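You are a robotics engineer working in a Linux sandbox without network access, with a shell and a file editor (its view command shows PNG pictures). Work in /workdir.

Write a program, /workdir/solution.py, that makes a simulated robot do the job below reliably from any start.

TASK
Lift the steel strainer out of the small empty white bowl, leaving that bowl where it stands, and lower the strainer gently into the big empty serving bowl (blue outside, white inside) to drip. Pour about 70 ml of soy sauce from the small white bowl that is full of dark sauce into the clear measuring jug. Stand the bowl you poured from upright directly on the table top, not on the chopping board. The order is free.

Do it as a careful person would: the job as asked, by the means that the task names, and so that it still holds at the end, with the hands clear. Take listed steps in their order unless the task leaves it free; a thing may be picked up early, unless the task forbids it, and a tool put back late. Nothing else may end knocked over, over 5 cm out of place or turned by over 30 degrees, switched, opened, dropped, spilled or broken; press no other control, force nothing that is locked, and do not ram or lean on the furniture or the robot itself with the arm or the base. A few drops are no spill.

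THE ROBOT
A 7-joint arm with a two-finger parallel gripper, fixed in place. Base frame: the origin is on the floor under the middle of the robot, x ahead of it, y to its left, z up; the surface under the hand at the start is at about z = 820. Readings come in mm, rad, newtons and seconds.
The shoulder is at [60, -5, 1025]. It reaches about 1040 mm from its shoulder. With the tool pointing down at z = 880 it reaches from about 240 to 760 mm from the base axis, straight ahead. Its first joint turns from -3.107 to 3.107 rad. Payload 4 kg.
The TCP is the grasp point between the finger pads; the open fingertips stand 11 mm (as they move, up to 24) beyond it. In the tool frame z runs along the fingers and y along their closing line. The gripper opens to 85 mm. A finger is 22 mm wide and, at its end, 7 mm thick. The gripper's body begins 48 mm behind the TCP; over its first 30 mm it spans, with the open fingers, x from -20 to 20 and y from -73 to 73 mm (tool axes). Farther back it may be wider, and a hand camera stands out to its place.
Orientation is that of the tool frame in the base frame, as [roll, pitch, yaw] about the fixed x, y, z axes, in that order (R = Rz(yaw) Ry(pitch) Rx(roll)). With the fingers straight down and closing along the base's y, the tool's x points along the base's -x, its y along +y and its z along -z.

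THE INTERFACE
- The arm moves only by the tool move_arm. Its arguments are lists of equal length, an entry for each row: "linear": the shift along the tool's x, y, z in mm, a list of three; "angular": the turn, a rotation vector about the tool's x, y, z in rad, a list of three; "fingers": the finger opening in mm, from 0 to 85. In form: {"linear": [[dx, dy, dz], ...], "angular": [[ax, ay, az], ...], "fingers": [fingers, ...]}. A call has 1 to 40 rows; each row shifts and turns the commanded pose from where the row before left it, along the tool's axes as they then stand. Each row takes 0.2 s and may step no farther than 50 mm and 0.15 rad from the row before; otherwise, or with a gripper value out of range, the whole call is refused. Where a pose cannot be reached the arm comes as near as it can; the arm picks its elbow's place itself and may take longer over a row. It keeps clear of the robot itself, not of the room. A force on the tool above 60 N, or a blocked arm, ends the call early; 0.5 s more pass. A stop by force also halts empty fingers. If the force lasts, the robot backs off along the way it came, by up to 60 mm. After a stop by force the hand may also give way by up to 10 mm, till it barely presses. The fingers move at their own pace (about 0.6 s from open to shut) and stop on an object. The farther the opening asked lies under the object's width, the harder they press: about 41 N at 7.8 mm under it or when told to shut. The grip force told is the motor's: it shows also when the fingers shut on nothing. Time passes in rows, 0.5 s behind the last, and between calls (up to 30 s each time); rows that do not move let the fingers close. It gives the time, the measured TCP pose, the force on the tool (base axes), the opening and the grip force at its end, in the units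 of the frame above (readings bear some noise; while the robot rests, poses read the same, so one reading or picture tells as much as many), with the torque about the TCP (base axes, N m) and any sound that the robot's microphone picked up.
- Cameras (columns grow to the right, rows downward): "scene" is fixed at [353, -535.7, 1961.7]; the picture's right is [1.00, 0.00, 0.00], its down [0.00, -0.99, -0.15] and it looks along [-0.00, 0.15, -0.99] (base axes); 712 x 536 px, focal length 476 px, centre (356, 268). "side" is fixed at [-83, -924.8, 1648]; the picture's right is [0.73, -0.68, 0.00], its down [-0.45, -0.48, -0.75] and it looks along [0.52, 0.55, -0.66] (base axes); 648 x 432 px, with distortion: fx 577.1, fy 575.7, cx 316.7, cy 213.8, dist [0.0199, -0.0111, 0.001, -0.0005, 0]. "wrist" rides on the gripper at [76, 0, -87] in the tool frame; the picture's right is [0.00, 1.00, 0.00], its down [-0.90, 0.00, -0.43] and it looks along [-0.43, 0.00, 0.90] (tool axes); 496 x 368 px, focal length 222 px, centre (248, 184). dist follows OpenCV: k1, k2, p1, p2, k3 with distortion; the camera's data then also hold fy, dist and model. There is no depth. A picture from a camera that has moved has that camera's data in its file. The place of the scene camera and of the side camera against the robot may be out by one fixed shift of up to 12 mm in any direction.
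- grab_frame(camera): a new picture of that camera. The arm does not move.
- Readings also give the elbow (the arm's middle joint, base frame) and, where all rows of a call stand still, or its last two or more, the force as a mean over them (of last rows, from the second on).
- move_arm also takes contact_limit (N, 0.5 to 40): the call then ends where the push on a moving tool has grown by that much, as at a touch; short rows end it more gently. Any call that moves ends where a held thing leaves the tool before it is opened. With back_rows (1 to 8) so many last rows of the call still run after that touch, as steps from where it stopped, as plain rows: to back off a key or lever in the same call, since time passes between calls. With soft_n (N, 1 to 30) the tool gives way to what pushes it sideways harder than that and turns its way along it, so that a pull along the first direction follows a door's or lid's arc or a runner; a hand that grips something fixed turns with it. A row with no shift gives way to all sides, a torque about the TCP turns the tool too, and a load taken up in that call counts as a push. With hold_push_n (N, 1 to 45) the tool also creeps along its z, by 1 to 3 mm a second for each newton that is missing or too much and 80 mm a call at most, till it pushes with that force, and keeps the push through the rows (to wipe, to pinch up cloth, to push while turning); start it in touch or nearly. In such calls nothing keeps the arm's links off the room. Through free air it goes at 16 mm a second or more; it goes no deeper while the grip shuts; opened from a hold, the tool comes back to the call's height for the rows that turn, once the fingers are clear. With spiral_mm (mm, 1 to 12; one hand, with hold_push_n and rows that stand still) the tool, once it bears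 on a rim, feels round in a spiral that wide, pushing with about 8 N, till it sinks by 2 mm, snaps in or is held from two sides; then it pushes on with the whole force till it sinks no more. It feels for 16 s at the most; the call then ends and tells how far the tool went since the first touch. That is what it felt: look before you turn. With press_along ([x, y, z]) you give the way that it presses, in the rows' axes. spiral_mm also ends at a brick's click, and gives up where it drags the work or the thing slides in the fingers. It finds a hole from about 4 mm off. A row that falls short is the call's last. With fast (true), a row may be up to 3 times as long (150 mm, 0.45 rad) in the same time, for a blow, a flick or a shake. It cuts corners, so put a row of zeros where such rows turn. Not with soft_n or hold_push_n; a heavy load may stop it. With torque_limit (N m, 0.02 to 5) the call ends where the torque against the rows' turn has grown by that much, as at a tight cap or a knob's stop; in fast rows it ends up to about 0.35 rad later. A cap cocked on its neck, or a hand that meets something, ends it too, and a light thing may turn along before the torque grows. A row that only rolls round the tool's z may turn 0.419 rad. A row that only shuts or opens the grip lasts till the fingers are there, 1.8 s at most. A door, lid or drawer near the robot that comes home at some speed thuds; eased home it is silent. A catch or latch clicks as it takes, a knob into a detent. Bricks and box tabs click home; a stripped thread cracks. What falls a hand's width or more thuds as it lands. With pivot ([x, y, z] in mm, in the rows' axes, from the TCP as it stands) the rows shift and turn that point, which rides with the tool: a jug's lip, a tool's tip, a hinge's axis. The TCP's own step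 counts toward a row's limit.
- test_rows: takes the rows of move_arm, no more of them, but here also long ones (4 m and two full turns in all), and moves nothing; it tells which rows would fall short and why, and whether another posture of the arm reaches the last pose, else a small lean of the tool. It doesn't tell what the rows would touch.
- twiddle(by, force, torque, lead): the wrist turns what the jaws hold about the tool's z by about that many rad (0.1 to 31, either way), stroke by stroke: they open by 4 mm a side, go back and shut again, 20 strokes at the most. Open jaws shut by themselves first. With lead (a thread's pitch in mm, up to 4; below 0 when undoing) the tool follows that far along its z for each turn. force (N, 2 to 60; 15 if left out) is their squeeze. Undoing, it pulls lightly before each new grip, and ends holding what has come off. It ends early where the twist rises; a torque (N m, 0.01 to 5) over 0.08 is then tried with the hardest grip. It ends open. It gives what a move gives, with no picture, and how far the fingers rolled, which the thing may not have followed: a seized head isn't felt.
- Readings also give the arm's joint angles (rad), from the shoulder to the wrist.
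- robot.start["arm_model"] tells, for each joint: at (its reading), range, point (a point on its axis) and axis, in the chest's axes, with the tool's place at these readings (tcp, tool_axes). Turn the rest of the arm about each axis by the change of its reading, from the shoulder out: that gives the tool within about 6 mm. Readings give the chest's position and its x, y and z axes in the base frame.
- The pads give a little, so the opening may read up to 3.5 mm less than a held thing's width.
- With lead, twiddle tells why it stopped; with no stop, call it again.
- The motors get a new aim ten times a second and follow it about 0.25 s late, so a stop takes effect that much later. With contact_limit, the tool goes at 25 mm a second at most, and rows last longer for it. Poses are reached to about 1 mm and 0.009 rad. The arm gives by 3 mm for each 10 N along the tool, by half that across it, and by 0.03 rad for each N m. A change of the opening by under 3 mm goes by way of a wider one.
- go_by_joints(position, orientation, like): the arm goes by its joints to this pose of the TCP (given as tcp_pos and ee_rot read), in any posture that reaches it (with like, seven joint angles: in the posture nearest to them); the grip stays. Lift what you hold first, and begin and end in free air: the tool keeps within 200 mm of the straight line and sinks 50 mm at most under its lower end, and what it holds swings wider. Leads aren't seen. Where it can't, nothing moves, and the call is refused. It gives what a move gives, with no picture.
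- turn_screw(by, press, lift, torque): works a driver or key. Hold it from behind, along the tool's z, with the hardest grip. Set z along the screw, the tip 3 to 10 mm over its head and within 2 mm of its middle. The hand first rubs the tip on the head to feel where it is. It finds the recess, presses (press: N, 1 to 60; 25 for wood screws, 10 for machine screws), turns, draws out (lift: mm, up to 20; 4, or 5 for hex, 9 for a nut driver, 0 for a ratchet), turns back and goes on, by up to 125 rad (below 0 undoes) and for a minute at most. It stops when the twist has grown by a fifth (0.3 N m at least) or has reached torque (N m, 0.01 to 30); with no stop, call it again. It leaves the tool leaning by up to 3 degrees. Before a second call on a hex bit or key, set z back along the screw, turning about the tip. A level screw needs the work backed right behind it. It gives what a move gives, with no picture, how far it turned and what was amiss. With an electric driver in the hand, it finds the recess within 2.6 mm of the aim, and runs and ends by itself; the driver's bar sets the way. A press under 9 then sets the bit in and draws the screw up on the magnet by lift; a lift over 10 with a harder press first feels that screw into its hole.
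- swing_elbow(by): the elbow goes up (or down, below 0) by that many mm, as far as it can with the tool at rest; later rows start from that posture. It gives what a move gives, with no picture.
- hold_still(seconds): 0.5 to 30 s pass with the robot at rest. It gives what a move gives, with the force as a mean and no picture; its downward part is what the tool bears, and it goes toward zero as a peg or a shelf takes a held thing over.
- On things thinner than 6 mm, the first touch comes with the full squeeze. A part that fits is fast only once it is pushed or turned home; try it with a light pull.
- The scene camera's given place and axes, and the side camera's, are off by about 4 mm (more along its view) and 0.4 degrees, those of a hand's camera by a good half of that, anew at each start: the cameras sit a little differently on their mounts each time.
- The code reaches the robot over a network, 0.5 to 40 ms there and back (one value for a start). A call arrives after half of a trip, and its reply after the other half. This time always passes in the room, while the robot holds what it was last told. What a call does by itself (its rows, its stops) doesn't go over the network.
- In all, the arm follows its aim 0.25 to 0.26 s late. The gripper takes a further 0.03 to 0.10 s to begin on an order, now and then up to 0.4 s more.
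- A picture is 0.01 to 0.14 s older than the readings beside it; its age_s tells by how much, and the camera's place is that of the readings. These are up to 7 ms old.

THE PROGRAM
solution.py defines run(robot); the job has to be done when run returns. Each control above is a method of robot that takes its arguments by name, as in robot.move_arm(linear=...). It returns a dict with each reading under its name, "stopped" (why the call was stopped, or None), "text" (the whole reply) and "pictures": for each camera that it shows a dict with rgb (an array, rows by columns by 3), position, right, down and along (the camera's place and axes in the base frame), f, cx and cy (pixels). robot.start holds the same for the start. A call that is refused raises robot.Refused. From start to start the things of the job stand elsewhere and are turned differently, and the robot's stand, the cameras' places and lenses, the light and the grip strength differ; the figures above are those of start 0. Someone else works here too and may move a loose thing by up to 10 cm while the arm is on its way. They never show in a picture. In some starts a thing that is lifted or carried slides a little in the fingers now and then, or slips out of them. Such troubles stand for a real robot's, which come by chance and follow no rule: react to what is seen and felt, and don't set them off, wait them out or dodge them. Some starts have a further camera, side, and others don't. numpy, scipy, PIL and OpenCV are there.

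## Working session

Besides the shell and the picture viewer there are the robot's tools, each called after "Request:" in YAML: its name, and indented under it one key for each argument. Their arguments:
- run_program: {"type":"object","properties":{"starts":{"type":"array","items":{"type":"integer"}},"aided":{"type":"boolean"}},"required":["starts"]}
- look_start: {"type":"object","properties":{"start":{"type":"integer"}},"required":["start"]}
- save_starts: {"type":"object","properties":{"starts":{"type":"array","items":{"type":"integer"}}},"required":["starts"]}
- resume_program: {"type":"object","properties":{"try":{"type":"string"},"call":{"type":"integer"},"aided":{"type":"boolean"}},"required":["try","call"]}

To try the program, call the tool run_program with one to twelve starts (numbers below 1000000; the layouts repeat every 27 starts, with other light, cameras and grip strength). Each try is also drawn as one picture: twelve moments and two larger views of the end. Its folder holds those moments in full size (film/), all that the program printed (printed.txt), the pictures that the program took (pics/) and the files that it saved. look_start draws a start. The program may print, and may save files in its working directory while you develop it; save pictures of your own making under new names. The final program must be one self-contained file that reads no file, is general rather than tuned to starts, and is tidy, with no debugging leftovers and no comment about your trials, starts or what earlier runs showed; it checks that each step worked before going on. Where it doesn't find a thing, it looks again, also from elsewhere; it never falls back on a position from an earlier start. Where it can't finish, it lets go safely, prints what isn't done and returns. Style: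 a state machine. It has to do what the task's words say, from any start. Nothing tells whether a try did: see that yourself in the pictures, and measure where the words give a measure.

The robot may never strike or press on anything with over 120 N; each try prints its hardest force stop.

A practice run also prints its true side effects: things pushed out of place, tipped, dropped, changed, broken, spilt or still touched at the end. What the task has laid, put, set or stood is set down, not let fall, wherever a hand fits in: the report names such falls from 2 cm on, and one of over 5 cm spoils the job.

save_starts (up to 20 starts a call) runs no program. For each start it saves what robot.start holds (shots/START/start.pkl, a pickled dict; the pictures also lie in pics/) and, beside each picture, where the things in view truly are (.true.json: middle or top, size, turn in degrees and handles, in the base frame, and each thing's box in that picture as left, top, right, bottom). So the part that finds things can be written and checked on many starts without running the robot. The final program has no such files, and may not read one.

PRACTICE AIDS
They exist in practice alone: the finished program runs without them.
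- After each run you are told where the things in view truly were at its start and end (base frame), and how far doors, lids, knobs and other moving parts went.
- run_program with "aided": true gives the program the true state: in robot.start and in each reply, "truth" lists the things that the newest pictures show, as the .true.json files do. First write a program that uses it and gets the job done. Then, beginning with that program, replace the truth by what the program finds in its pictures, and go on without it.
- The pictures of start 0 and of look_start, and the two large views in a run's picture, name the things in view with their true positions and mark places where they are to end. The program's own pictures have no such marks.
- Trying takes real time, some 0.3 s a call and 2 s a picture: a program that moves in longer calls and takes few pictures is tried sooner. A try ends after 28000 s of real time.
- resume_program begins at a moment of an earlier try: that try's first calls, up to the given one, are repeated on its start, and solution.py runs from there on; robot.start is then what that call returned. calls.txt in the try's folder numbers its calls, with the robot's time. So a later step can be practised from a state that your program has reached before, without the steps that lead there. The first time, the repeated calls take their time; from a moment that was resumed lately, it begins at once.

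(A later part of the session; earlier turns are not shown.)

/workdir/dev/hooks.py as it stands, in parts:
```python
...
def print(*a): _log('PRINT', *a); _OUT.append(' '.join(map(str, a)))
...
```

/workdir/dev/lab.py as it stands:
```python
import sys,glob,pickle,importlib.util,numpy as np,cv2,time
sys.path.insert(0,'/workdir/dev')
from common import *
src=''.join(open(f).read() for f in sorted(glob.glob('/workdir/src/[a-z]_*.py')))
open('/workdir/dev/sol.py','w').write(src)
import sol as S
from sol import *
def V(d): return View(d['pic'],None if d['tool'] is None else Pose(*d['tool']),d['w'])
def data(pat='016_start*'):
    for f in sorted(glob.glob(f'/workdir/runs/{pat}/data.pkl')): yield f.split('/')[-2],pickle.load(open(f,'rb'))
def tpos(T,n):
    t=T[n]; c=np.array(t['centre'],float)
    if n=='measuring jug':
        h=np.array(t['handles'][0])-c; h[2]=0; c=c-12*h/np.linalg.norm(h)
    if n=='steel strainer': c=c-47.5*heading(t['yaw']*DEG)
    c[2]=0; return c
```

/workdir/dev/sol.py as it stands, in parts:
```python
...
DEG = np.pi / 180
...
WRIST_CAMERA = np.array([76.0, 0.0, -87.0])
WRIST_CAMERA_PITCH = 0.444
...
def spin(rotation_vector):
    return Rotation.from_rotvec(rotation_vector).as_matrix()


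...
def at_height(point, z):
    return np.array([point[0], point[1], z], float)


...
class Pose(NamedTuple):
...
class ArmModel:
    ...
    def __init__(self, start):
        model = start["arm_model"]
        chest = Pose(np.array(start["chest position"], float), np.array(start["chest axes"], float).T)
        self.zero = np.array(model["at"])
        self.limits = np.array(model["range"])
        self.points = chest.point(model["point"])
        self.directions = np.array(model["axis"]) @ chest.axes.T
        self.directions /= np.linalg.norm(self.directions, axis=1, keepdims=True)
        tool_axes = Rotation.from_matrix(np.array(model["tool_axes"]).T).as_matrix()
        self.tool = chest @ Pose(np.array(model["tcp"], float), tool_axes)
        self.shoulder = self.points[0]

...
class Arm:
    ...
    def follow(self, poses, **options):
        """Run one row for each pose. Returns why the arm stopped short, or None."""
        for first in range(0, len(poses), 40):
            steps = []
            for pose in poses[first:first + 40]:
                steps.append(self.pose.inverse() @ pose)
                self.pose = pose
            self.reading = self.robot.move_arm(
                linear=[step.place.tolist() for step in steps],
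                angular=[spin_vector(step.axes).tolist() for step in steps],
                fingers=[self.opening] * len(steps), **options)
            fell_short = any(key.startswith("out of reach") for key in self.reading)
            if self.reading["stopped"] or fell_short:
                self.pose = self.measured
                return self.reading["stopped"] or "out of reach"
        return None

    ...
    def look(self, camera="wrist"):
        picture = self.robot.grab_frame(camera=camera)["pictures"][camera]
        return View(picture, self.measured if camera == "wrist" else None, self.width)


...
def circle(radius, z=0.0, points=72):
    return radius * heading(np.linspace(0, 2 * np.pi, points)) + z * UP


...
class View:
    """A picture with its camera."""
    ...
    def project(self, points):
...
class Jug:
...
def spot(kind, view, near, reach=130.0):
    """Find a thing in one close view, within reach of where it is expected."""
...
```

Request:
run_program:
  starts: [247,248,250,251,252,253,254,255,256,257,258,259]

```text
start 247: the program ran to its end; ended at 463 s after 146 calls; force stops 0; side effects: none; picture: runs/041_start247/film.png
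truly, at the start (base frame, mm): steel strainer middle [637.0, 55.0, 851.0], turned -173.0 degrees; serving bowl middle [375.0, 152.0, 870.0], turned -179.0 degrees; small bowl middle [472.0, -89.0, 841.0], turned -9.0 degrees; measuring jug middle [304.0, -345.0, 892.0], turned -53.0 degrees; work table top [630.0, 50.0, 820.0], turned -90.0 degrees
truly, at the end (base frame, mm): steel strainer middle [367.0, 137.0, 860.0], turned -119.0 degrees; serving bowl middle [375.0, 152.0, 870.0], turned -179.0 degrees; small bowl middle [316.0, -119.0, 841.0], turned -76.0 degrees; measuring jug middle [304.0, -345.0, 892.0], turned -53.0 degrees; work table top [630.0, 50.0, 820.0], turned -90.0 degrees; right table drawer middle [421.0, -265.0, 721.0], slid to 0.0 (shut 0.0, open 320.0)
truly, parts that move: right table drawer slides from 0 (shut) to 320 (open) mm: 0 at the start, 0 to 0 on the way, 0 at the end
Done; about 66 ml poured.

start 248: the program ran to its end; ended at 687 s after 218 calls; force stops 0; side effects: none; picture: runs/041_start248/film.png
truly, at the start (base frame, mm): steel strainer middle [595.0, -376.0, 851.0], turned 142.0 degrees; serving bowl middle [441.0, -118.0, 870.0], turned 160.0 degrees; small bowl middle [535.0, -516.0, 845.0], turned 167.0 degrees; measuring jug middle [189.0, -298.0, 892.0], turned -13.0 degrees; work table top [587.0, -375.0, 820.0], turned -135.0 degrees; chopping board middle [575.0, -455.0, 822.0], turned 47.0 degrees; small bowl middle [630.0, -411.0, 845.0], turned 47.0 degrees
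truly, at the end (base frame, mm): steel strainer middle [424.0, -116.0, 861.0], turned 166.0 degrees; serving bowl middle [441.0, -118.0, 870.0], turned 160.0 degrees; small bowl middle [284.0, -470.0, 841.0], turned 143.0 degrees; measuring jug middle [189.0, -298.0, 892.0], turned -13.0 degrees; work table top [587.0, -375.0, 820.0], turned -135.0 degrees
carry_to_jug: the jug is not where it was, or out of reach
Done; about 65 ml poured.

start 250: the program ran to its end; ended at 666 s after 168 calls; force stops 0; side effects: none; picture: runs/041_start250/film.png
truly, at the start (base frame, mm): steel strainer middle [637.0, 55.0, 851.0], turned -173.0 degrees; serving bowl middle [332.0, 247.0, 870.0], turned -175.0 degrees; small bowl middle [678.0, -99.0, 845.0], turned -14.0 degrees; measuring jug middle [327.0, -391.0, 892.0], turned -163.0 degrees; work table top [630.0, 50.0, 820.0], turned -90.0 degrees
truly, at the end (base frame, mm): steel strainer middle [325.0, 230.0, 861.0], turned -117.0 degrees; serving bowl middle [332.0, 247.0, 870.0], turned -175.0 degrees; small bowl middle [407.0, -188.0, 841.0], turned 95.0 degrees; measuring jug middle [327.0, -391.0, 892.0], turned -163.0 degrees; work table top [630.0, 50.0, 820.0], turned -90.0 degrees; side plate middle [595.0, -440.0, 830.0], turned -90.0 degrees; teaspoon middle [610.0, -295.0, 827.0], turned 10.0 degrees
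truly, parts that move: right table drawer slides from 0 (shut) to 320 (open) mm: 0 at the start, 0 to 0 on the way, 0 at the end
Done; about 71 ml poured.

start 251: the program ran to its end; ended at 583 s after 187 calls; force stops 0; side effects: none; picture: runs/041_start251/film.png
truly, at the start (base frame, mm): steel strainer middle [595.0, -376.0, 851.0], turned 142.0 degrees; serving bowl middle [585.0, 26.0, 870.0], turned -52.0 degrees; small bowl middle [478.0, -499.0, 845.0], turned -172.0 degrees; measuring jug middle [341.0, -209.0, 892.0], turned 133.0 degrees; work table top [587.0, -375.0, 820.0], turned -135.0 degrees
truly, at the end (base frame, mm): steel strainer middle [568.0, 25.0, 861.0], turned -176.0 degrees; serving bowl middle [585.0, 26.0, 870.0], turned -52.0 degrees; small bowl middle [317.0, -428.0, 841.0], turned -122.0 degrees; measuring jug middle [341.0, -209.0, 892.0], turned 133.0 degrees; work table top [587.0, -375.0, 820.0], turned -135.0 degrees
lift_bowl: a move ended early (stopped in row 9: the held thing left the tool; the commanded pose is now the measured one)
Done; about 67 ml poured.
The sauce bowl slipped from the fingers on the way, and may have spilt some sauce.

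start 252: the program ran to its end; ended at 530 s after 154 calls; force stops 0; side effects: none; picture: runs/041_start252/film.png
truly, at the start (base frame, mm): steel strainer middle [560.0, -411.0, 851.0], turned 142.0 degrees; serving bowl middle [537.0, -85.0, 870.0], turned -135.0 degrees; small bowl middle [495.0, -570.0, 845.0], turned -56.0 degrees; measuring jug middle [120.0, -465.0, 892.0], turned -50.0 degrees; work table top [552.0, -410.0, 820.0], turned -135.0 degrees
truly, at the end (base frame, mm): steel strainer middle [520.0, -83.0, 861.0], turned 175.0 degrees; serving bowl middle [537.0, -85.0, 870.0], turned -135.0 degrees; small bowl middle [275.0, -321.0, 841.0], turned 95.0 degrees; measuring jug middle [120.0, -465.0, 892.0], turned -50.0 degrees; work table top [552.0, -410.0, 820.0], turned -135.0 degrees; teaspoon middle [294.0, -640.0, 827.0], turned -35.0 degrees
truly, parts that move: right table drawer slides from 0 (shut) to 320 (open) mm: 0 at the start, 0 to 0 on the way, 0 at the end
Done; about 68 ml poured.

start 253: the program ran to its end; ended at 470 s after 152 calls; force stops 0; side effects: none; picture: runs/041_start253/film.png
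truly, at the start (base frame, mm): steel strainer middle [595.0, -447.0, 851.0], turned 142.0 degrees; serving bowl middle [571.0, -40.0, 870.0], turned 46.0 degrees; small bowl middle [501.0, -588.0, 845.0], turned 130.0 degrees; measuring jug middle [81.0, -488.0, 892.0], turned -99.0 degrees; work table top [587.0, -445.0, 820.0], turned -135.0 degrees
truly, at the end (base frame, mm): steel strainer middle [553.0, -40.0, 861.0], turned -179.0 degrees; serving bowl middle [571.0, -40.0, 870.0], turned 46.0 degrees; small bowl middle [266.0, -386.0, 841.0], turned -88.0 degrees; measuring jug middle [81.0, -488.0, 892.0], turned -99.0 degrees; work table top [587.0, -445.0, 820.0], turned -135.0 degrees; right table drawer middle [216.0, -520.0, 721.0], slid to 0.0 (shut 0.0, open 320.0)
truly, parts that move: right table drawer slides from 0 (shut) to 320 (open) mm: 0 at the start, 0 to 0 on the way, 0 at the end; left table drawer slides from 0 (shut) to 320 (open) mm: 0 at the start, 0 to 0 on the way, 0 at the end
Done; about 67 ml poured.

start 254: the program ran to its end; ended at 574 s after 152 calls; force stops 0; side effects: none; picture: runs/041_start254/film.png
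truly, at the start (base frame, mm): steel strainer middle [524.0, -376.0, 851.0], turned 142.0 degrees; serving bowl middle [401.0, -139.0, 870.0], turned -44.0 degrees; small bowl middle [412.0, -513.0, 845.0], turned -109.0 degrees; measuring jug middle [206.0, -359.0, 892.0], turned -101.0 degrees; work table top [516.0, -375.0, 820.0], turned -135.0 degrees
truly, at the end (base frame, mm): steel strainer middle [384.0, -138.0, 860.0], turned 177.0 degrees; serving bowl middle [401.0, -139.0, 870.0], turned -44.0 degrees; small bowl middle [261.0, -510.0, 841.0], turned -56.0 degrees; measuring jug middle [206.0, -359.0, 892.0], turned -101.0 degrees; work table top [516.0, -375.0, 820.0], turned -135.0 degrees; teaspoon middle [258.0, -605.0, 827.0], turned -35.0 degrees
Done; about 66 ml poured.

start 255: the program ran to its end; ended at 590 s after 156 calls; force stops 0; side effects: none; picture: runs/041_start255/film.png
truly, at the start (base frame, mm): steel strainer middle [489.0, -411.0, 851.0], turned 142.0 degrees; serving bowl middle [394.0, -134.0, 870.0], turned -43.0 degrees; small bowl middle [302.0, -423.0, 841.0], turned -35.0 degrees; measuring jug middle [48.0, -484.0, 892.0], turned 121.0 degrees; work table top [481.0, -410.0, 820.0], turned -135.0 degrees
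truly, at the end (base frame, mm): steel strainer middle [377.0, -136.0, 861.0], turned -178.0 degrees; serving bowl middle [394.0, -134.0, 870.0], turned -43.0 degrees; small bowl middle [143.0, -316.0, 841.0], turned 28.0 degrees; measuring jug middle [48.0, -484.0, 892.0], turned 121.0 degrees; work table top [481.0, -410.0, 820.0], turned -135.0 degrees; teaspoon middle [223.0, -640.0, 827.0], turned -35.0 degrees; side plate middle [110.0, -732.0, 830.0], turned -135.0 degrees
Done; about 74 ml poured.

start 256: the program ran to its end; ended at 596 s after 160 calls; force stops 0; side effects: none; picture: runs/041_start256/film.png
truly, at the start (base frame, mm): steel strainer middle [631.0, -411.0, 851.0], turned 142.0 degrees; serving bowl middle [608.0, -85.0, 870.0], turned -135.0 degrees; small bowl middle [540.0, -569.0, 845.0], turned 46.0 degrees; measuring jug middle [188.0, -446.0, 892.0], turned -78.0 degrees; work table top [622.0, -410.0, 820.0], turned -135.0 degrees
truly, at the end (base frame, mm): steel strainer middle [591.0, -82.0, 861.0], turned 173.0 degrees; serving bowl middle [608.0, -85.0, 870.0], turned -135.0 degrees; small bowl middle [340.0, -289.0, 841.0], turned -147.0 degrees; measuring jug middle [188.0, -446.0, 892.0], turned -78.0 degrees; work table top [622.0, -410.0, 820.0], turned -135.0 degrees
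truly, parts that move: right table drawer slides from 0 (shut) to 320 (open) mm: 0 at the start, 0 to 0 on the way, 0 at the end
Done; about 66 ml poured.

start 257: the program ran to its end; ended at 517 s after 152 calls; force stops 0; side effects: none; picture: runs/041_start257/film.png
truly, at the start (base frame, mm): steel strainer middle [560.0, -411.0, 851.0], turned 142.0 degrees; serving bowl middle [542.0, 21.0, 870.0], turned 141.0 degrees; small bowl middle [492.0, -575.0, 845.0], turned -87.0 degrees; measuring jug middle [323.0, -443.0, 892.0], turned 26.0 degrees; work table top [552.0, -410.0, 820.0], turned -135.0 degrees
truly, at the end (base frame, mm): steel strainer middle [525.0, 20.0, 861.0], turned -173.0 degrees; serving bowl middle [542.0, 21.0, 870.0], turned 141.0 degrees; small bowl middle [416.0, -276.0, 841.0], turned -54.0 degrees; measuring jug middle [323.0, -443.0, 892.0], turned 26.0 degrees; work table top [552.0, -410.0, 820.0], turned -135.0 degrees; teaspoon middle [294.0, -640.0, 827.0], turned -35.0 degrees; chopping board middle [539.0, -490.0, 822.0], turned 47.0 degrees; small bowl middle [594.0, -446.0, 845.0], turned 47.0 degrees; lid middle [396.0, -820.0, 998.0], turned -147.0 degrees
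truly, parts that move: left table drawer slides from 0 (shut) to 320 (open) mm: 0 at the start, 0 to 0 on the way, 0 at the end
Done; about 77 ml poured.

start 258: the program ran to its end; ended at 575 s after 186 calls; force stops 0; side effects: none; picture: runs/041_start258/film.png
truly, at the start (base frame, mm): steel strainer middle [595.0, -376.0, 851.0], turned 142.0 degrees; serving bowl middle [530.0, -9.0, 870.0], turned 36.0 degrees; small bowl middle [543.0, -537.0, 845.0], turned 164.0 degrees; measuring jug middle [206.0, -388.0, 892.0], turned 126.0 degrees; work table top [587.0, -375.0, 820.0], turned -135.0 degrees
truly, at the end (base frame, mm): steel strainer middle [513.0, -7.0, 861.0], turned -180.0 degrees; serving bowl middle [530.0, -9.0, 870.0], turned 36.0 degrees; small bowl middle [395.0, -227.0, 841.0], turned -65.0 degrees; measuring jug middle [206.0, -388.0, 892.0], turned 126.0 degrees; work table top [587.0, -375.0, 820.0], turned -135.0 degrees
lift_strainer: the strainer left the fingers
Done; about 69 ml poured.

start 259: the program ran to its end; ended at 535 s after 156 calls; force stops 0; side effects: none; picture: runs/041_start259/film.png
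truly, at the start (base frame, mm): steel strainer middle [737.0, 105.0, 851.0], turned -173.0 degrees; serving bowl middle [437.0, 288.0, 870.0], turned 76.0 degrees; small bowl middle [894.0, -187.0, 841.0], turned -162.0 degrees; measuring jug middle [428.0, -291.0, 892.0], turned -77.0 degrees; work table top [730.0, 100.0, 820.0], turned -90.0 degrees
truly, at the end (base frame, mm): steel strainer middle [423.0, 278.0, 861.0], turned -141.0 degrees; serving bowl middle [437.0, 288.0, 870.0], turned 76.0 degrees; small bowl middle [503.0, -83.0, 841.0], turned -35.0 degrees; measuring jug middle [428.0, -291.0, 892.0], turned -77.0 degrees; work table top [730.0, 100.0, 820.0], turned -90.0 degrees
truly, parts that move: right table drawer slides from 0 (shut) to 320 (open) mm: 0 at the start, 0 to 0 on the way, 0 at the end
Done; about 65 ml poured.
```

```bash
cd /workdir && python3 - <<'E'
import glob,cv2,numpy as np
tiles=[]
for s in (247,248,250,251,252,253,254,255,256,257,258,259):
    p=sorted(glob.glob(f'runs/041_start{s}/film/*.png'))[-1]
    im=cv2.resize(cv2.imread(p),(372,280)); cv2.putText(im,str(s),(5,22),0,0.8,(0,0,255),2); tiles.append(im)
cv2.imwrite('dev/end041.png',np.vstack([np.hstack(tiles[i:i+4]) for i in (0,4,8)]))
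E
sed -n '84,135p' runs/041_start248/calls.txt | sed -e 's/move_arm/m/; s/grab_frame/g/; s/ s / /' | tr '\n' ';'; echo; ls runs/041_start248/pics | grep png | sed -e 's/.png//' | tr '\n' ' ' | cut -c1-1200
```

```text
84 144.4 m;85 144.4 g;86 147.0 m;87 147.0 g;88 150.0 m;89 150.1 g;90 152.7 m;91 152.7 g;92 158.7 m;93 158.7 g;94 158.8 g;95 160.8 m;96 160.8 g;97 164.4 m;98 164.4 g;99 166.6 m;100 166.6 g;101 171.3 m;102 172.2 m;103 173.1 m;104 175.8 m;105 178.4 m;106 179.1 m;107 185.5 go_by_joints;108 185.5 g;109 189.2 go_by_joints;110 189.3 g;111 189.3 g;112 189.3 g;113 192.1 go_by_joints;114 192.1 g;115 194.9 go_by_joints;116 194.9 g;117 195.0 g;118 195.0 g;119 200.3 go_by_joints;120 200.3 g;121 202.4 go_by_joints;122 203.1 m;123 203.1 g;124 204.0 m;125 210.2 go_by_joints;126 211.0 m;127 211.0 g;128 211.7 m;129 223.5 go_by_joints;130 224.2 m;131 224.2 g;132 225.0 m;133 231.2 go_by_joints;134 231.9 m;135 231.9 g;
000_scene 000_side 000_wrist 004_wrist 005_scene 006_side 008_wrist 011_wrist 012_scene 013_side 016_wrist 020_wrist 028_wrist 034_wrist 036_wrist 038_wrist 041_wrist 043_wrist 045_wrist 048_wrist 050_wrist 051_wrist 054_wrist 056_wrist 065_wrist 069_wrist 072_wrist 078_wrist 083_wrist 088_wrist 096_wrist 103_wrist 105_wrist 108_wrist 110_wrist 112_wrist 115_wrist 116_wrist 118_wrist 120_wrist 122_wrist 132_wrist 134_wrist 135_scene 136_side 138_wrist 140_wrist 141_scene 142_side 144_wrist 147_wrist 152_wrist 157_wrist 161_wrist 168_wrist 175_wrist 177_wrist 179_wrist 181_wrist 184_wrist 186_wrist 193_wrist 195_wrist 197_wrist 198_wrist 200_wrist 202_wrist 208_wrist 210_wrist 212_wrist 218_wrist 220_wrist 226_wrist 228_wrist 235_wrist 238_wrist 240_wrist 241_wrist 243_wrist 245_wrist 247_wrist 256_wrist 259_wrist 
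```

View /workdir/dev/end041.png

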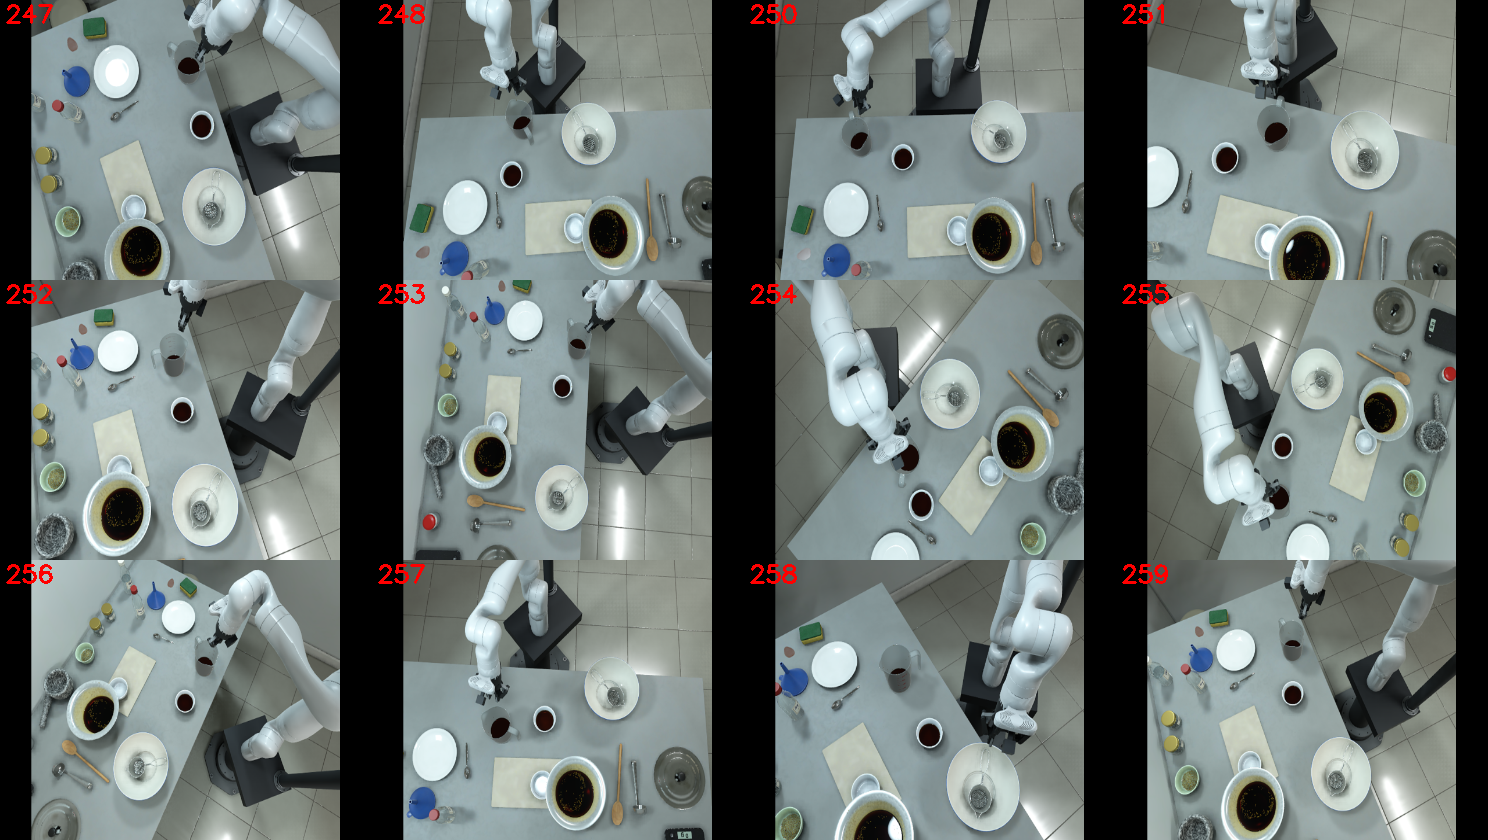

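```bash
cd /workdir/dev && cat > ev18.py <<'E'
from lab import *
import json
np.set_printoptions(precision=2,suppress=True,linewidth=200)
D='/workdir/runs/041_start248/pics/'
def load(n,w=30):
    j=json.load(open(f'{D}{n:03d}_wrist.json')); j['rgb']=cv2.imread(f'{D}{n:03d}_wrist.png')[...,::-1].copy()
    R=np.column_stack([j['right'],j['down'],j['along']])
    s,c=np.sin(WRIST_CAMERA_PITCH),np.cos(WRIST_CAMERA_PITCH)
    C=np.column_stack([(0,1,0),(-c,0,-s),(-s,0,c)])
    A=Rotation.from_matrix(R@C.T).as_matrix()
    return View(j,Pose(np.array(j['position'])-A@WRIST_CAMERA,A),w)
t=[]
for n in (69,72,132,144,147,152):
    v=load(n); c=v.camera; d=c.axes[:,2]; d=spin(12*DEG*c.axes[:,0]*-1)@d
    aim=c.place+d*(Jug.top-c.place[2])/d[2]
    p=spot(Jug,v,aim); print(n,'aim',aim,'->',p and p.place,Jug.note)
    im=v.rgb.astype(np.uint8).copy()
    if p:
        for r,z,_ in [Jug.rim]+Jug.empty_foot:
            for q in v.project(circle(r,z)+at_height(p.place,0)): cv2.circle(im,tuple(int(x) for x in q),1,(255,0,0),-1)
    cv2.putText(im,str(n),(5,22),0,0.8,(255,0,0),2); t.append(im)
cv2.imwrite('j248.png',np.vstack([np.hstack(t[:3]),np.hstack(t[3:])])[...,::-1])
E
python3 ev18.py
```

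```text
69 aim [ 464.64 -434.07  965.  ] -> [ 531.76 -519.95  965.  ] (np.float32(0.62422293), np.float32(1.0))
72 aim [ 464.78 -443.48  965.  ] -> None (np.float32(0.29569), np.float32(0.94986975))
132 aim [ 454.7  -434.79  965.  ] -> [ 369.76 -363.25  965.  ] (np.float32(0.7656579), np.float32(0.5262587))
144 aim [ 129.74 -175.46  965.  ] -> [ 171.44 -297.43  965.  ] (np.float32(0.854974), np.float32(1.0))
147 aim [ 319.44 -294.9   965.  ] -> None (np.float32(0.33343607), np.float32(1.0))
152 aim [ 411.71 -216.74  965.  ] -> None (np.float32(0.25400573), np.float32(0.87000865))
```

View /workdir/dev/j248.png

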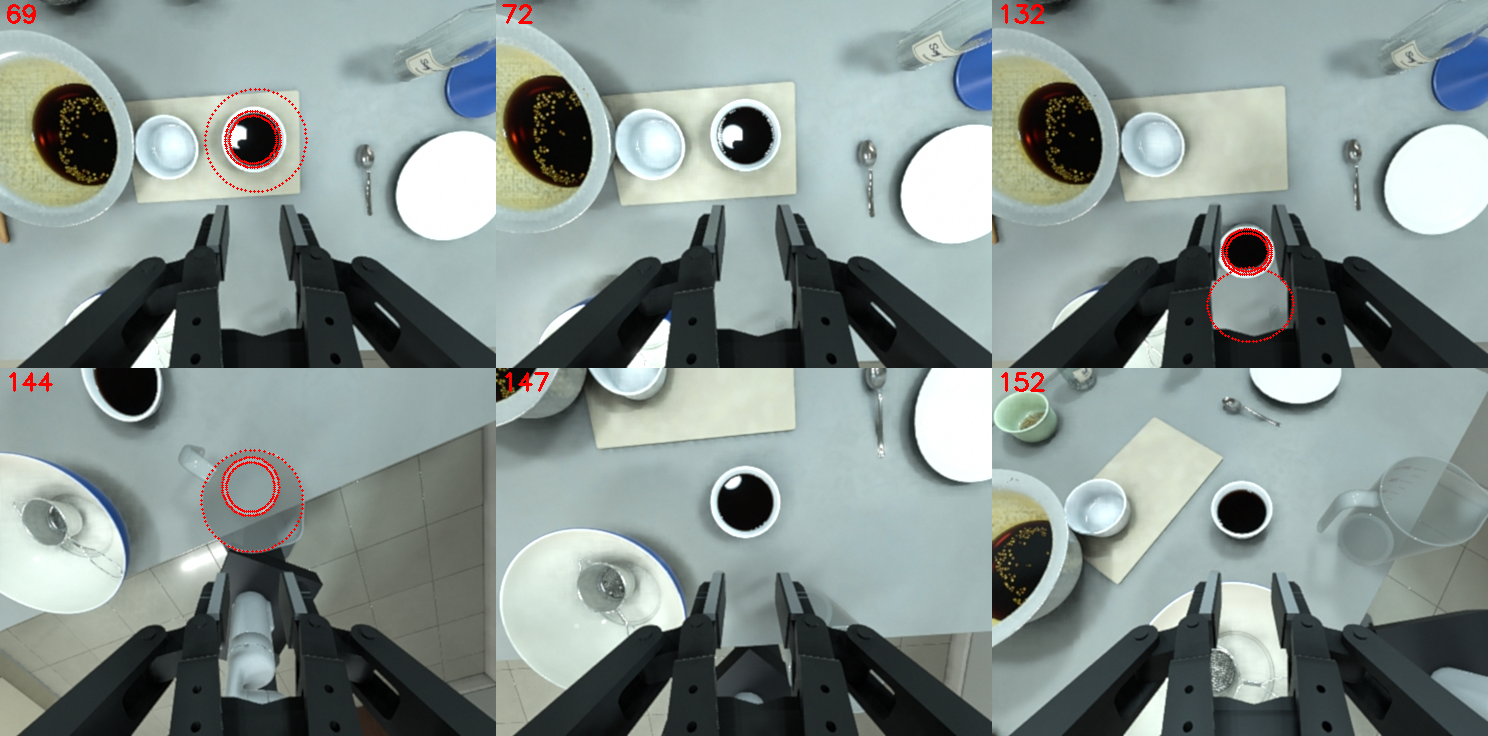

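```bash
cd /workdir && wc -l src/*.py solution.py && cat src/d_things.py
```

```text
   112 src/a_head.py
   199 src/b_arm.py
   192 src/c_view.py
   382 src/d_things.py
    73 src/e_map.py
   517 src/f_job.py
  1462 solution.py
  2937 total
# ---------------------------------------------------------------- the things
# For each kind, signs() maps where a view suggests it, and measure() fits its outline to a close view
# near a guess. That gives the pose of the middle of its rim, or None if it is not there.

class Grip(NamedTuple):
    """A way to hold a thing. Poses, places and moves are in the thing's frame."""

    tool: Pose
    pinch: tuple
    play: np.ndarray    # the slides that it allows: rows of a turn about the pinch and a shift
    opening: float      # of the fingers on their way in
    closing: tuple      # the openings through which they shut
    widths: tuple       # the least and most that they may then read
    release: tuple      # the openings through which they let go
    roll: float = 0.0   # about its x axis, with which the thing is put down


def upright(place, yaw=0.0):
    return Pose(np.array(place, float), spin(yaw * UP))


def fit_rings(view, rings, guess):
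    """Fit level circles (radius, height, edge) with a common axis. The camera may sit a little nearer or farther."""
    def outlines(values):
        return [(circle(radius, z) + values[:, None], edge) for radius, z, edge in rings]

    return fit([view], outlines, at_height(guess, 0.0), (9, 9, 8))


def share_of(view, mask, centre, radii):
    """The share of the visible part of these level circles that the mask covers."""
    pixels = view.project(centre + np.array([circle(radius, points=36) for radius in radii]))
    return view.sample(mask * view.usable, pixels).sum() / max(view.sample(view.usable, pixels).sum(), 1.0)


def sauce_mask(view):
    return view.rgb[..., 2] < 0.25 * view.white


class ServingBowl:
    name, top, view_distance = "serving bowl", TABLE + SERVING_HEIGHT, 330.0
    rim = (SERVING_RADIUS, top, Edge.ANY)

    @classmethod
    def signs(cls, view, grid):
        pale = grid.share(view, view.grey > 0.5 * view.white, 0.85 * SERVING_RADIUS, cls.top)
        return grid.ring(view, *cls.rim) * np.clip(3 * pale - 1.5, 0, 1)

    @classmethod
    def measure(cls, view, guess):
        xy, agreement, seen = fit_rings(view, [cls.rim], guess)
        place = at_height(xy, cls.top)
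        saucy = share_of(view, sauce_mask(view), place, (20, 40, 60, 80))
        pale = share_of(view, view.grey > 0.5 * view.white, place, (80, 95, 110))
        cls.note = (agreement, seen, saucy, pale)
        return upright(place) if agreement > 0.7 and seen > 0.3 and saucy < 0.15 and pale > 0.6 else None


class Pot:
    name, top = "pot", TABLE + POT_HEIGHT
    rim = (POT_RADIUS, top, Edge.ANY)

    @classmethod
    def signs(cls, view, grid):
        return grid.ring(view, *cls.rim) * (grid.share(view, sauce_mask(view), POT_RADIUS, cls.top) > 0.05)

    @classmethod
    def measure(cls, view, guess):
        xy, agreement, seen = fit_rings(view, [cls.rim], guess)
        cls.note = (agreement, seen)
        return upright(at_height(xy, cls.top)) if agreement > 0.6 and seen > 0.3 else None


class Jug:
    name, top, view_distance = "measuring jug", TABLE + JUG_HEIGHT, 260.0
    rim = (JUG_RADIUS, top, Edge.ANY)
    empty_foot = [(JUG_FOOT_RADII[0], TABLE + 4, Edge.DARK_INSIDE), (JUG_FOOT_RADII[1], TABLE + 4, Edge.LIGHT_INSIDE)]
    wet_foot = [(JUG_FOOT_RADII[1], TABLE + 8, Edge.DARK_INSIDE)]

    @classmethod
    def signs(cls, view, grid):
        empty = np.mean([grid.ring(view, *ring) for ring in cls.empty_foot], axis=0)
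        wet = grid.ring(view, *cls.wet_foot[0]) * grid.share(view, sauce_mask(view), 35.0, TABLE + 8)
        return np.sqrt(grid.ring(view, *cls.rim) * ndimage.maximum_filter(np.maximum(empty, wet), 3))

    @classmethod
    def holds_sauce(cls, view, place):
        return share_of(view, sauce_mask(view), at_height(place, TABLE + 8), (10, 20, 30)) > 0.5

    @classmethod
    def still_at(cls, view, place):
        """Whether as much of the rim as shows past the held bowl is where it was."""
        _, agreement, _ = fit_rings(view, [cls.rim], place)
        cls.note = agreement
        return agreement > 0.5

    @classmethod
    def measure(cls, view, guess):
        foot = cls.wet_foot if cls.holds_sauce(view, guess) else cls.empty_foot
        xy, agreement, seen = fit_rings(view, [cls.rim] * len(foot) + foot, guess)
        cls.note = (agreement, seen)
        return upright(at_height(xy, cls.top)) if agreement > 0.6 and seen > 0.3 else None


class SauceBowl:
    """In the hand, its x axis points at the pinch."""

    name, top, view_distance = "sauce bowl", TABLE + BOWL_HEIGHT + BOARD / 2, 330.0
    footprint, carry_height = BOWL_RADIUS, 1070.0
    lip = (BOWL_RADIUS, top, Edge.LIGHT_INSIDE)
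    outline = [(circle(BOWL_RADIUS, points=96), Edge.LIGHT_INSIDE)]
    body = np.vstack([circle(BOWL_RADIUS + 3), circle(0.75 * BOWL_RADIUS, -BOWL_HEIGHT)])

    @staticmethod
    def filling(view):
        """Sauce is dark where it is deep, and brown where it is shallow."""
        return sauce_mask(view) | (view.rgb[..., 2] < 0.6 * view.rgb[..., 0])

    @classmethod
    def signs(cls, view, grid):
        sauce = grid.ring(view, SAUCE_RADIUS, cls.top - SAUCE_BELOW_LIP, Edge.DARK_INSIDE)
        dark = grid.share(view, cls.filling(view), 30.0, cls.top - SAUCE_BELOW_LIP)
        return (2 * grid.ring(view, *cls.lip) + sauce) / 3 * np.clip(3 * dark - 0.3, 0, 1)

    @classmethod
    def measure(cls, view, guess):
        xy, agreement, seen = fit_rings(view, [cls.lip], guess)
        place = xy + cls.top * UP
        dark = share_of(view, cls.filling(view), place - SAUCE_BELOW_LIP * UP, (10, 20, 30))
        white = share_of(view, (view.grey > 0.5 * view.white) & (view.rgb.min(axis=2) > 0.75 * view.rgb.max(axis=2)),
                         place, (48, 49))
        cls.note = (agreement, seen, dark, white)
        found = agreement > 0.7 and seen > 0.5 and dark > 0.3 and white > 0.6
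        return upright(at_height(xy, cls.top)) if found else None

    @classmethod
    def confirm(cls, view, pose):
        seen = cls.measure(view, pose.place)
        return seen and Pose(at_height(seen.place, pose.place[2]), pose.axes)

    @staticmethod
    def depth(_roll):
        return BOWL_HEIGHT

    @classmethod
    def on_board(cls, view, place, table_colour):
        """Whether the surface round the bowl, spilt sauce apart, is warmer in colour or lighter than the table."""
        smooth = cv2.GaussianBlur(view.rgb, (0, 0), 1.5) + 1
        warmer = np.log(smooth[..., 0] / smooth[..., 2] * table_colour[2] / table_colour[0]) > 0.07
        share = share_of(view, warmer & ~cls.filling(view) | (view.grey > 248), at_height(place, TABLE), (62, 66))
        cls.note = (share,)
        return share > 0.5

    @staticmethod
    def grip(side, lean):
        """A pinch on the wall, leaning sideways by lean."""
        normal, tangent, up_the_wall = spin((0.0, BOWL_WALL, 0.0)).T
        tips = Pose.aimed((43.7, 0.0, -PINCH_DEPTH + 4 * abs(np.sin(lean))), -up_the_wall, side * normal)
        tool = tips.turned(lean * side * normal, tips.place).backed(FINGERTIP)
        play = np.zeros((3, 6))
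        play[0, :3], play[1, :3], play[2, 3:] = 10 * DEG * normal, 10 * DEG * tangent, 7 * up_the_wall
        return Grip(tool, (45.5, 0.0, -7.0), play, 30, (17, 13, 9, 0), (2.5, 10), (11, 26))


def wire(corners, points=24):
    """A curve through the corners, with evenly spaced points."""
    run = np.r_[0, np.cumsum(np.linalg.norm(np.diff(corners, axis=0), axis=1))]
    stations = np.linspace(0, run[-1], points)
    return np.column_stack([np.interp(stations, run, values) for values in np.transpose(corners)])


class Strainer:
    """Its x axis runs along the handle."""

    name, top, view_distance = "strainer", TABLE + 53.0, 270.0
    footprint, carry_height, length, middle = 55.0, 1025.0, 148.0, (50.0, 0.0, 0.0)
    half_handle = np.array([(48, 1.5, 0), (69, 1.5, 0), (80, 7, 0), (90, 11, 0), (100, 13, 0), (112, 13.5, 0),
                            (128, 13, 0), (138, 11, 0), (145, 6.5, 0), (length, 0, 0)])
    curves = [wire(half_handle), wire(half_handle * (1, -1, 1)), circle(BASKET_RADIUS, points=48),
              circle(BASKET_FOOT_RADIUS, 2 - BASKET_DEPTH, 48)]
    flank = np.array([(BASKET_RADIUS - 2, 0, -4), (BASKET_FOOT_RADIUS, 0, 4 - BASKET_DEPTH)])
    hook = wire([(-36, 14, 0), (-53, 3, 0), (-53, -3, 0), (-36, -14, 0)], 8)
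    wires = [(curve, Edge.BRIGHT_LINE) for curve in curves[:3]]
    outline = [(curve, Edge.ANY) for curve in curves]
    handle_sketch = [(curve[::2], Edge.WIRE) for curve in curves[:2]]
    basket_sketch = [(curve, Edge.ANY) for curve in (curves[2][::2], curves[3][::2], hook,
                                                     wire(flank, 6), wire(flank * (-1, 1, 1), 6))]
    # Ways in which it may come to rest: roll, pitch, and the height of the middle of its rim over the table.
    lies = [(0, 0, height) for height in (48, 70, 90, POT_HEIGHT)] + [(np.pi, 0, 3)] + [
        (side * roll * DEG, pitch * DEG, height)
        for roll, pitch, height in ((25, 8, 53), (50, 18, 53), (76, 14, 42)) for side in (1, -1)]
    body = np.vstack([circle(BASKET_RADIUS + 3), circle(BASKET_FOOT_RADIUS + 3, -BASKET_DEPTH)])

    @staticmethod
    def pose(values):
        return Pose(values[:3], Rotation.from_euler("ZYX", values[3:]).as_matrix())

    @classmethod
    def laid(cls, values, parts=None):
        """Its wires, or other parts, for rows of x, y, z, yaw, pitch and roll."""
        turns = Rotation.from_euler("ZYX", values[:, 3:]).as_matrix().transpose(0, 2, 1)
        return [(curve @ turns + values[:, None, :3], edge) for curve, edge in parts or cls.wires]

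    @classmethod
    def handle(cls, view, place):
        """The upright pose (as for laid) in which both sides of a handle show best, and how well."""
        values = np.array([(place[0], place[1], cls.top, yaw, 0, 0) for yaw in np.arange(360) * DEG])
        both = np.min([view.trace(*outline)[0] for outline in cls.laid(values)[:2]], axis=0)
        return values[both.argmax()], max(both.max(), 0.0)

    @classmethod
    def signs(cls, view, grid):
        rim = grid.ring(view, BASKET_RADIUS, cls.top, Edge.BRIGHT_LINE)
        score = np.zeros_like(rim)
        for cell in grid.peaks(rim, 40, apart=5.0):
            score[cell] = np.sqrt(rim[cell] * cls.handle(view, grid.points[cell])[1])
        return score

    @classmethod
    def measure(cls, view, guess):
        best, agreement, seen = fit([view], cls.laid, cls.handle(view, guess)[0], (6, 6, 8, 3 * DEG, 0, 0))
        weakest = min(view.trace(*outline)[0][0] for outline in cls.laid(best[None]))
        cls.note = (agreement, seen, weakest, best[2])
        best[2] = cls.top
        return cls.pose(best) if agreement > 0.38 and weakest > 0.2 and seen > 0.5 else None

    @classmethod
    def confirm(cls, view, pose):
        start = np.r_[pose.place, Rotation.from_matrix(pose.axes).as_euler("ZYX")]
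        best, agreement, _ = fit([view], cls.laid, start, (7, 7, 10, 3 * DEG, 0, 0))
        cls.note = (agreement, *(best - start)[:3])
        best[2] = start[2]
        return cls.pose(best) if agreement > 0.3 else None

    @staticmethod
    def depth(roll):
        """How far the lowest point lies under the middle of the rim."""
        across = abs(np.sin(roll))
        return max(BASKET_RADIUS * across, BASKET_FOOT_RADIUS * across + BASKET_DEPTH * np.cos(roll), 1.5)

    @classmethod
    def hunches(cls, view, near, roll, pitch, height):
        """Poses (as for laid) in that way of lying which put a side of the handle's loop along a wire in the view."""
        grid, found = Grid(near, 230.0, 1.5), []
        loop = Rotation.from_euler("YX", (pitch, roll)).apply([(112, 13.5, 0), (112, -13.5, 0)])
        for ahead, aside, up in loop:
            field = grid.edges(view, TABLE + height + up, Edge.WIRE).ravel()
            strongest = np.argsort(-np.abs(field))[:1000]
            on_wire = grid.points.reshape(-1, 3)[strongest]
            for turn in (-97, -90, -83, 83, 90, 97):
                yaws = np.angle(field[strongest]) / 2 + turn * DEG
                places = on_wire - ahead * heading(yaws) - aside * heading(yaws + np.pi / 2)
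                found.append(np.column_stack([places[:, :2], np.full(len(yaws), TABLE + height), yaws,
                                              np.tile((pitch, roll), (len(yaws), 1))]))
        return np.vstack(found)

    @classmethod
    def merit(cls, views, values):
        """How well both the handle and the basket show in each of these poses."""
        def showing(parts):
            outlines = cls.laid(values, parts)
            return np.mean([view.trace(*outline)[0] for view in views for outline in outlines], axis=0).clip(0)

        return np.sqrt(showing(cls.handle_sketch) * showing(cls.basket_sketch))

    @classmethod
    def fallen(cls, views, near):
        """Its likeliest pose however it has come to lie, from views of several places, and the merit of that."""
        def best_of(values, witnesses, count):
            return np.array(values)[np.argsort(-cls.merit(witnesses, np.array(values)))[:count]]

        def refined(start):
            return fit(views, lambda values: cls.laid(values, 2 * cls.handle_sketch + cls.basket_sketch), start,
                       (6, 6, 9, 4 * DEG, 6 * DEG, 14 * DEG))[0]

        fits = []
        for lie in cls.lies:
            shortlist = np.vstack([best_of(cls.hunches(view, near, *lie), [view], 200) for view in views])
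            fits.append(refined(best_of(shortlist, views, 1)[0]))
        best = best_of([refined(values) for values in best_of(fits, views, 4)], views, 1)
        cls.note = (np.r_[best[0, :3], best[0, 3:] / DEG].round(), cls.merit(views, best))
        return cls.pose(best[0]), cls.merit(views, best)[0]

    @staticmethod
    def lies_in(view, serving_bowl):
        """Whether the smooth inside of the serving bowl holds a patch as big as the basket."""
        grid = Grid(serving_bowl, 120.0, 2.0)
        rough = grid.share(view, 1 - plain_mask(view), BASKET_FOOT_RADIUS, TABLE + 35)
        Strainer.rough = rough[grid.within(serving_bowl, 70.0)].max()
        return rough[grid.within(serving_bowl, 70.0)].max() > 0.8

    @staticmethod
    def on_its_side(roll):
        return 35 * DEG <= abs(roll) < 135 * DEG

    @classmethod
    def grips(cls, roll):
        """Pinches from above on the strainer that lies rolled so about its handle, the most wanted first."""
        def pinches(pinch, short, held_roll, leans, *how):
            level = Pose(np.array(pinch, float), spin((-held_roll, 0.0, 0.0)))
            aims = [Pose.aimed(np.zeros(3), (-np.sin(lean), 0.0, -np.cos(lean)), (0.0, side, 0.0))
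                    for side in (1, -1) for lean in np.array(leans) * DEG]
            return [Grip(level @ aim.backed(short), pinch, *how) for aim in aims]

        slides = np.diag([14 * DEG] * 3 + [5.0] * 3)
        if cls.on_its_side(roll):       # flat on the loop, to be put down so nearly upright that it rights itself
            return pinches((82, 0, 0), 12.0, roll, (0, -13, 13), np.zeros((1, 6)), 40, (24, 12, 0), (0.8, 8), (12, 26),
                           np.sign(roll) * 25 * DEG)
        if abs(roll) < np.pi / 2:       # across the loop
            return pinches((112, 0, -1), 8.0, 0.0, (13, 25, 0, -15), slides[[0, 1, 3, 5]], 48, (37, 32, 0), (24, 33),
                           (34, 40))
        # round the upturned basket
        return pinches((0, 0, -16), 12.0, np.pi, (0, -13, 13), slides[[1, 5]], 85, (76, 0), (55, 78), (78, 85), np.pi)


def likely_places(kind, views, grid, count):
    """The places in the grid that the views together suggest most."""
    total = sum(ndimage.maximum_filter(kind.signs(view, grid), int((12 if view.tool else 30) / grid.cell)) ** 2
                for view in views)
    return [at_height(grid.points[cell], kind.top) for cell in grid.peaks(ndimage.gaussian_filter(total, 2), count)]


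def spot(kind, view, near, reach=130.0):
    """Find a thing in one close view, within reach of where it is expected."""
    grid = Grid(near, reach + 130.0, 1.5)
    signs = kind.signs(view, grid) * grid.within(near, reach)
    for cell in grid.peaks(signs, 3, apart=10.0):
        pose = kind.measure(view, grid.points[cell])
        if pose:
            return pose
    return None


class Hold:
    """A thing in the fingers, whose slides the hand camera follows."""

    def __init__(self, kind, grip, view):
        """Call it while the thing still stands, so that the camera's own offset can be told from a slide."""
        self.kind, self.grip, self.inside = kind, grip, grip.tool.inverse()
        self.lie = Pose(np.zeros(3), spin((grip.roll, 0.0, 0.0)))
        self.depth = kind.depth(grip.roll)
        self.offset = np.zeros(3)
        move, self.first_agreement = self.search(view, 7.0 * np.eye(6)[3:])
        self.offset = self.inside.axes @ move[3:]

    def as_seen(self, view):
        return view.tool @ self.inside.shifted(self.offset)

    def outlines(self, view, moves):
        """The thing's outline after each move: a turn about the pinch and a shift, in its own axes."""
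        pose, pinch = self.as_seen(view), np.array(self.grip.pinch)
        turns = spin(moves[:, :3]).transpose(0, 2, 1)
        return [(pose.point((curve - pinch) @ turns + pinch + moves[:, None, 3:]), edge)
                for curve, edge in self.kind.outline]

    def search(self, view, play):
        """The mix of the moves in play that fits the view best, and how well."""
        mix, agreement, _ = fit([view], lambda mixes: self.outlines(view, mixes @ play), np.zeros(len(play)), 1.0)
        return mix @ play, agreement

    def update(self, view):
        move, agreement = self.search(view, self.grip.play)
        unmoved = judge([view], self.outlines(view, np.zeros((1, 6))))[0][0]
        self.note = (move, agreement)
        slid = np.linalg.norm(move[:3]) > 1.2 * DEG or np.linalg.norm(move[3:]) > 2.5
        if slid and unmoved < 0.88 * agreement and agreement > 0.6 * self.first_agreement:
            self.inside @= Pose(move[3:], np.eye(3)).turned(move[:3], self.grip.pinch + move[3:])

    @property
    def slide(self):
        """How far the pinched spot has moved in the fingers."""
        return np.linalg.norm((self.grip.tool @ self.inside).point(self.grip.pinch) - self.grip.pinch)

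    def hide_in(self, view):
        view.hide(self.as_seen(view).point(self.kind.body))
        return view

    def tool_for(self, pose):
        return pose @ self.lie @ self.inside.inverse()

    def pose_at(self, tool):
        return tool @ self.inside @ self.lie.inverse()
```

```bash
cd /workdir && cat dev/ev18.py && cat dev/lab.py && ls runs | tail -20
```

```text
from lab import *
import json
np.set_printoptions(precision=2,suppress=True,linewidth=200)
D='/workdir/runs/041_start248/pics/'
def load(n,w=30):
    j=json.load(open(f'{D}{n:03d}_wrist.json')); j['rgb']=cv2.imread(f'{D}{n:03d}_wrist.png')[...,::-1].copy()
    R=np.column_stack([j['right'],j['down'],j['along']])
    s,c=np.sin(WRIST_CAMERA_PITCH),np.cos(WRIST_CAMERA_PITCH)
    C=np.column_stack([(0,1,0),(-c,0,-s),(-s,0,c)])
    A=Rotation.from_matrix(R@C.T).as_matrix()
    return View(j,Pose(np.array(j['position'])-A@WRIST_CAMERA,A),w)
t=[]
for n in (69,72,132,144,147,152):
    v=load(n); c=v.camera; d=c.axes[:,2]; d=spin(12*DEG*c.axes[:,0]*-1)@d
    aim=c.place+d*(Jug.top-c.place[2])/d[2]
    p=spot(Jug,v,aim); print(n,'aim',aim,'->',p and p.place,Jug.note)
    im=v.rgb.astype(np.uint8).copy()
    if p:
        for r,z,_ in [Jug.rim]+Jug.empty_foot:
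            for q in v.project(circle(r,z)+at_height(p.place,0)): cv2.circle(im,tuple(int(x) for x in q),1,(255,0,0),-1)
    cv2.putText(im,str(n),(5,22),0,0.8,(255,0,0),2); t.append(im)
cv2.imwrite('j248.png',np.vstack([np.hstack(t[:3]),np.hstack(t[3:])])[...,::-1])
import sys,glob,pickle,importlib.util,numpy as np,cv2,time
sys.path.insert(0,'/workdir/dev')
from common import *
src=''.join(open(f).read() for f in sorted(glob.glob('/workdir/src/[a-z]_*.py')))
open('/workdir/dev/sol.py','w').write(src)
import sol as S
from sol import *
def V(d): return View(d['pic'],None if d['tool'] is None else Pose(*d['tool']),d['w'])
def data(pat='016_start*'):
    for f in sorted(glob.glob(f'/workdir/runs/{pat}/data.pkl')): yield f.split('/')[-2],pickle.load(open(f,'rb'))
def tpos(T,n):
    t=T[n]; c=np.array(t['centre'],float)
    if n=='measuring jug':
        h=np.array(t['handles'][0])-c; h[2]=0; c=c-12*h/np.linalg.norm(h)
    if n=='steel strainer': c=c-47.5*heading(t['yaw']*DEG)
    c[2]=0; return c
039_start246
039_start249
040_start148
040_start153
040_start155
040_start156
040_start221
040_start237
041_start247
041_start248
041_start250
041_start251
041_start252
041_start253
041_start254
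041_start255
041_start256
041_start257
041_start258
041_start259
```

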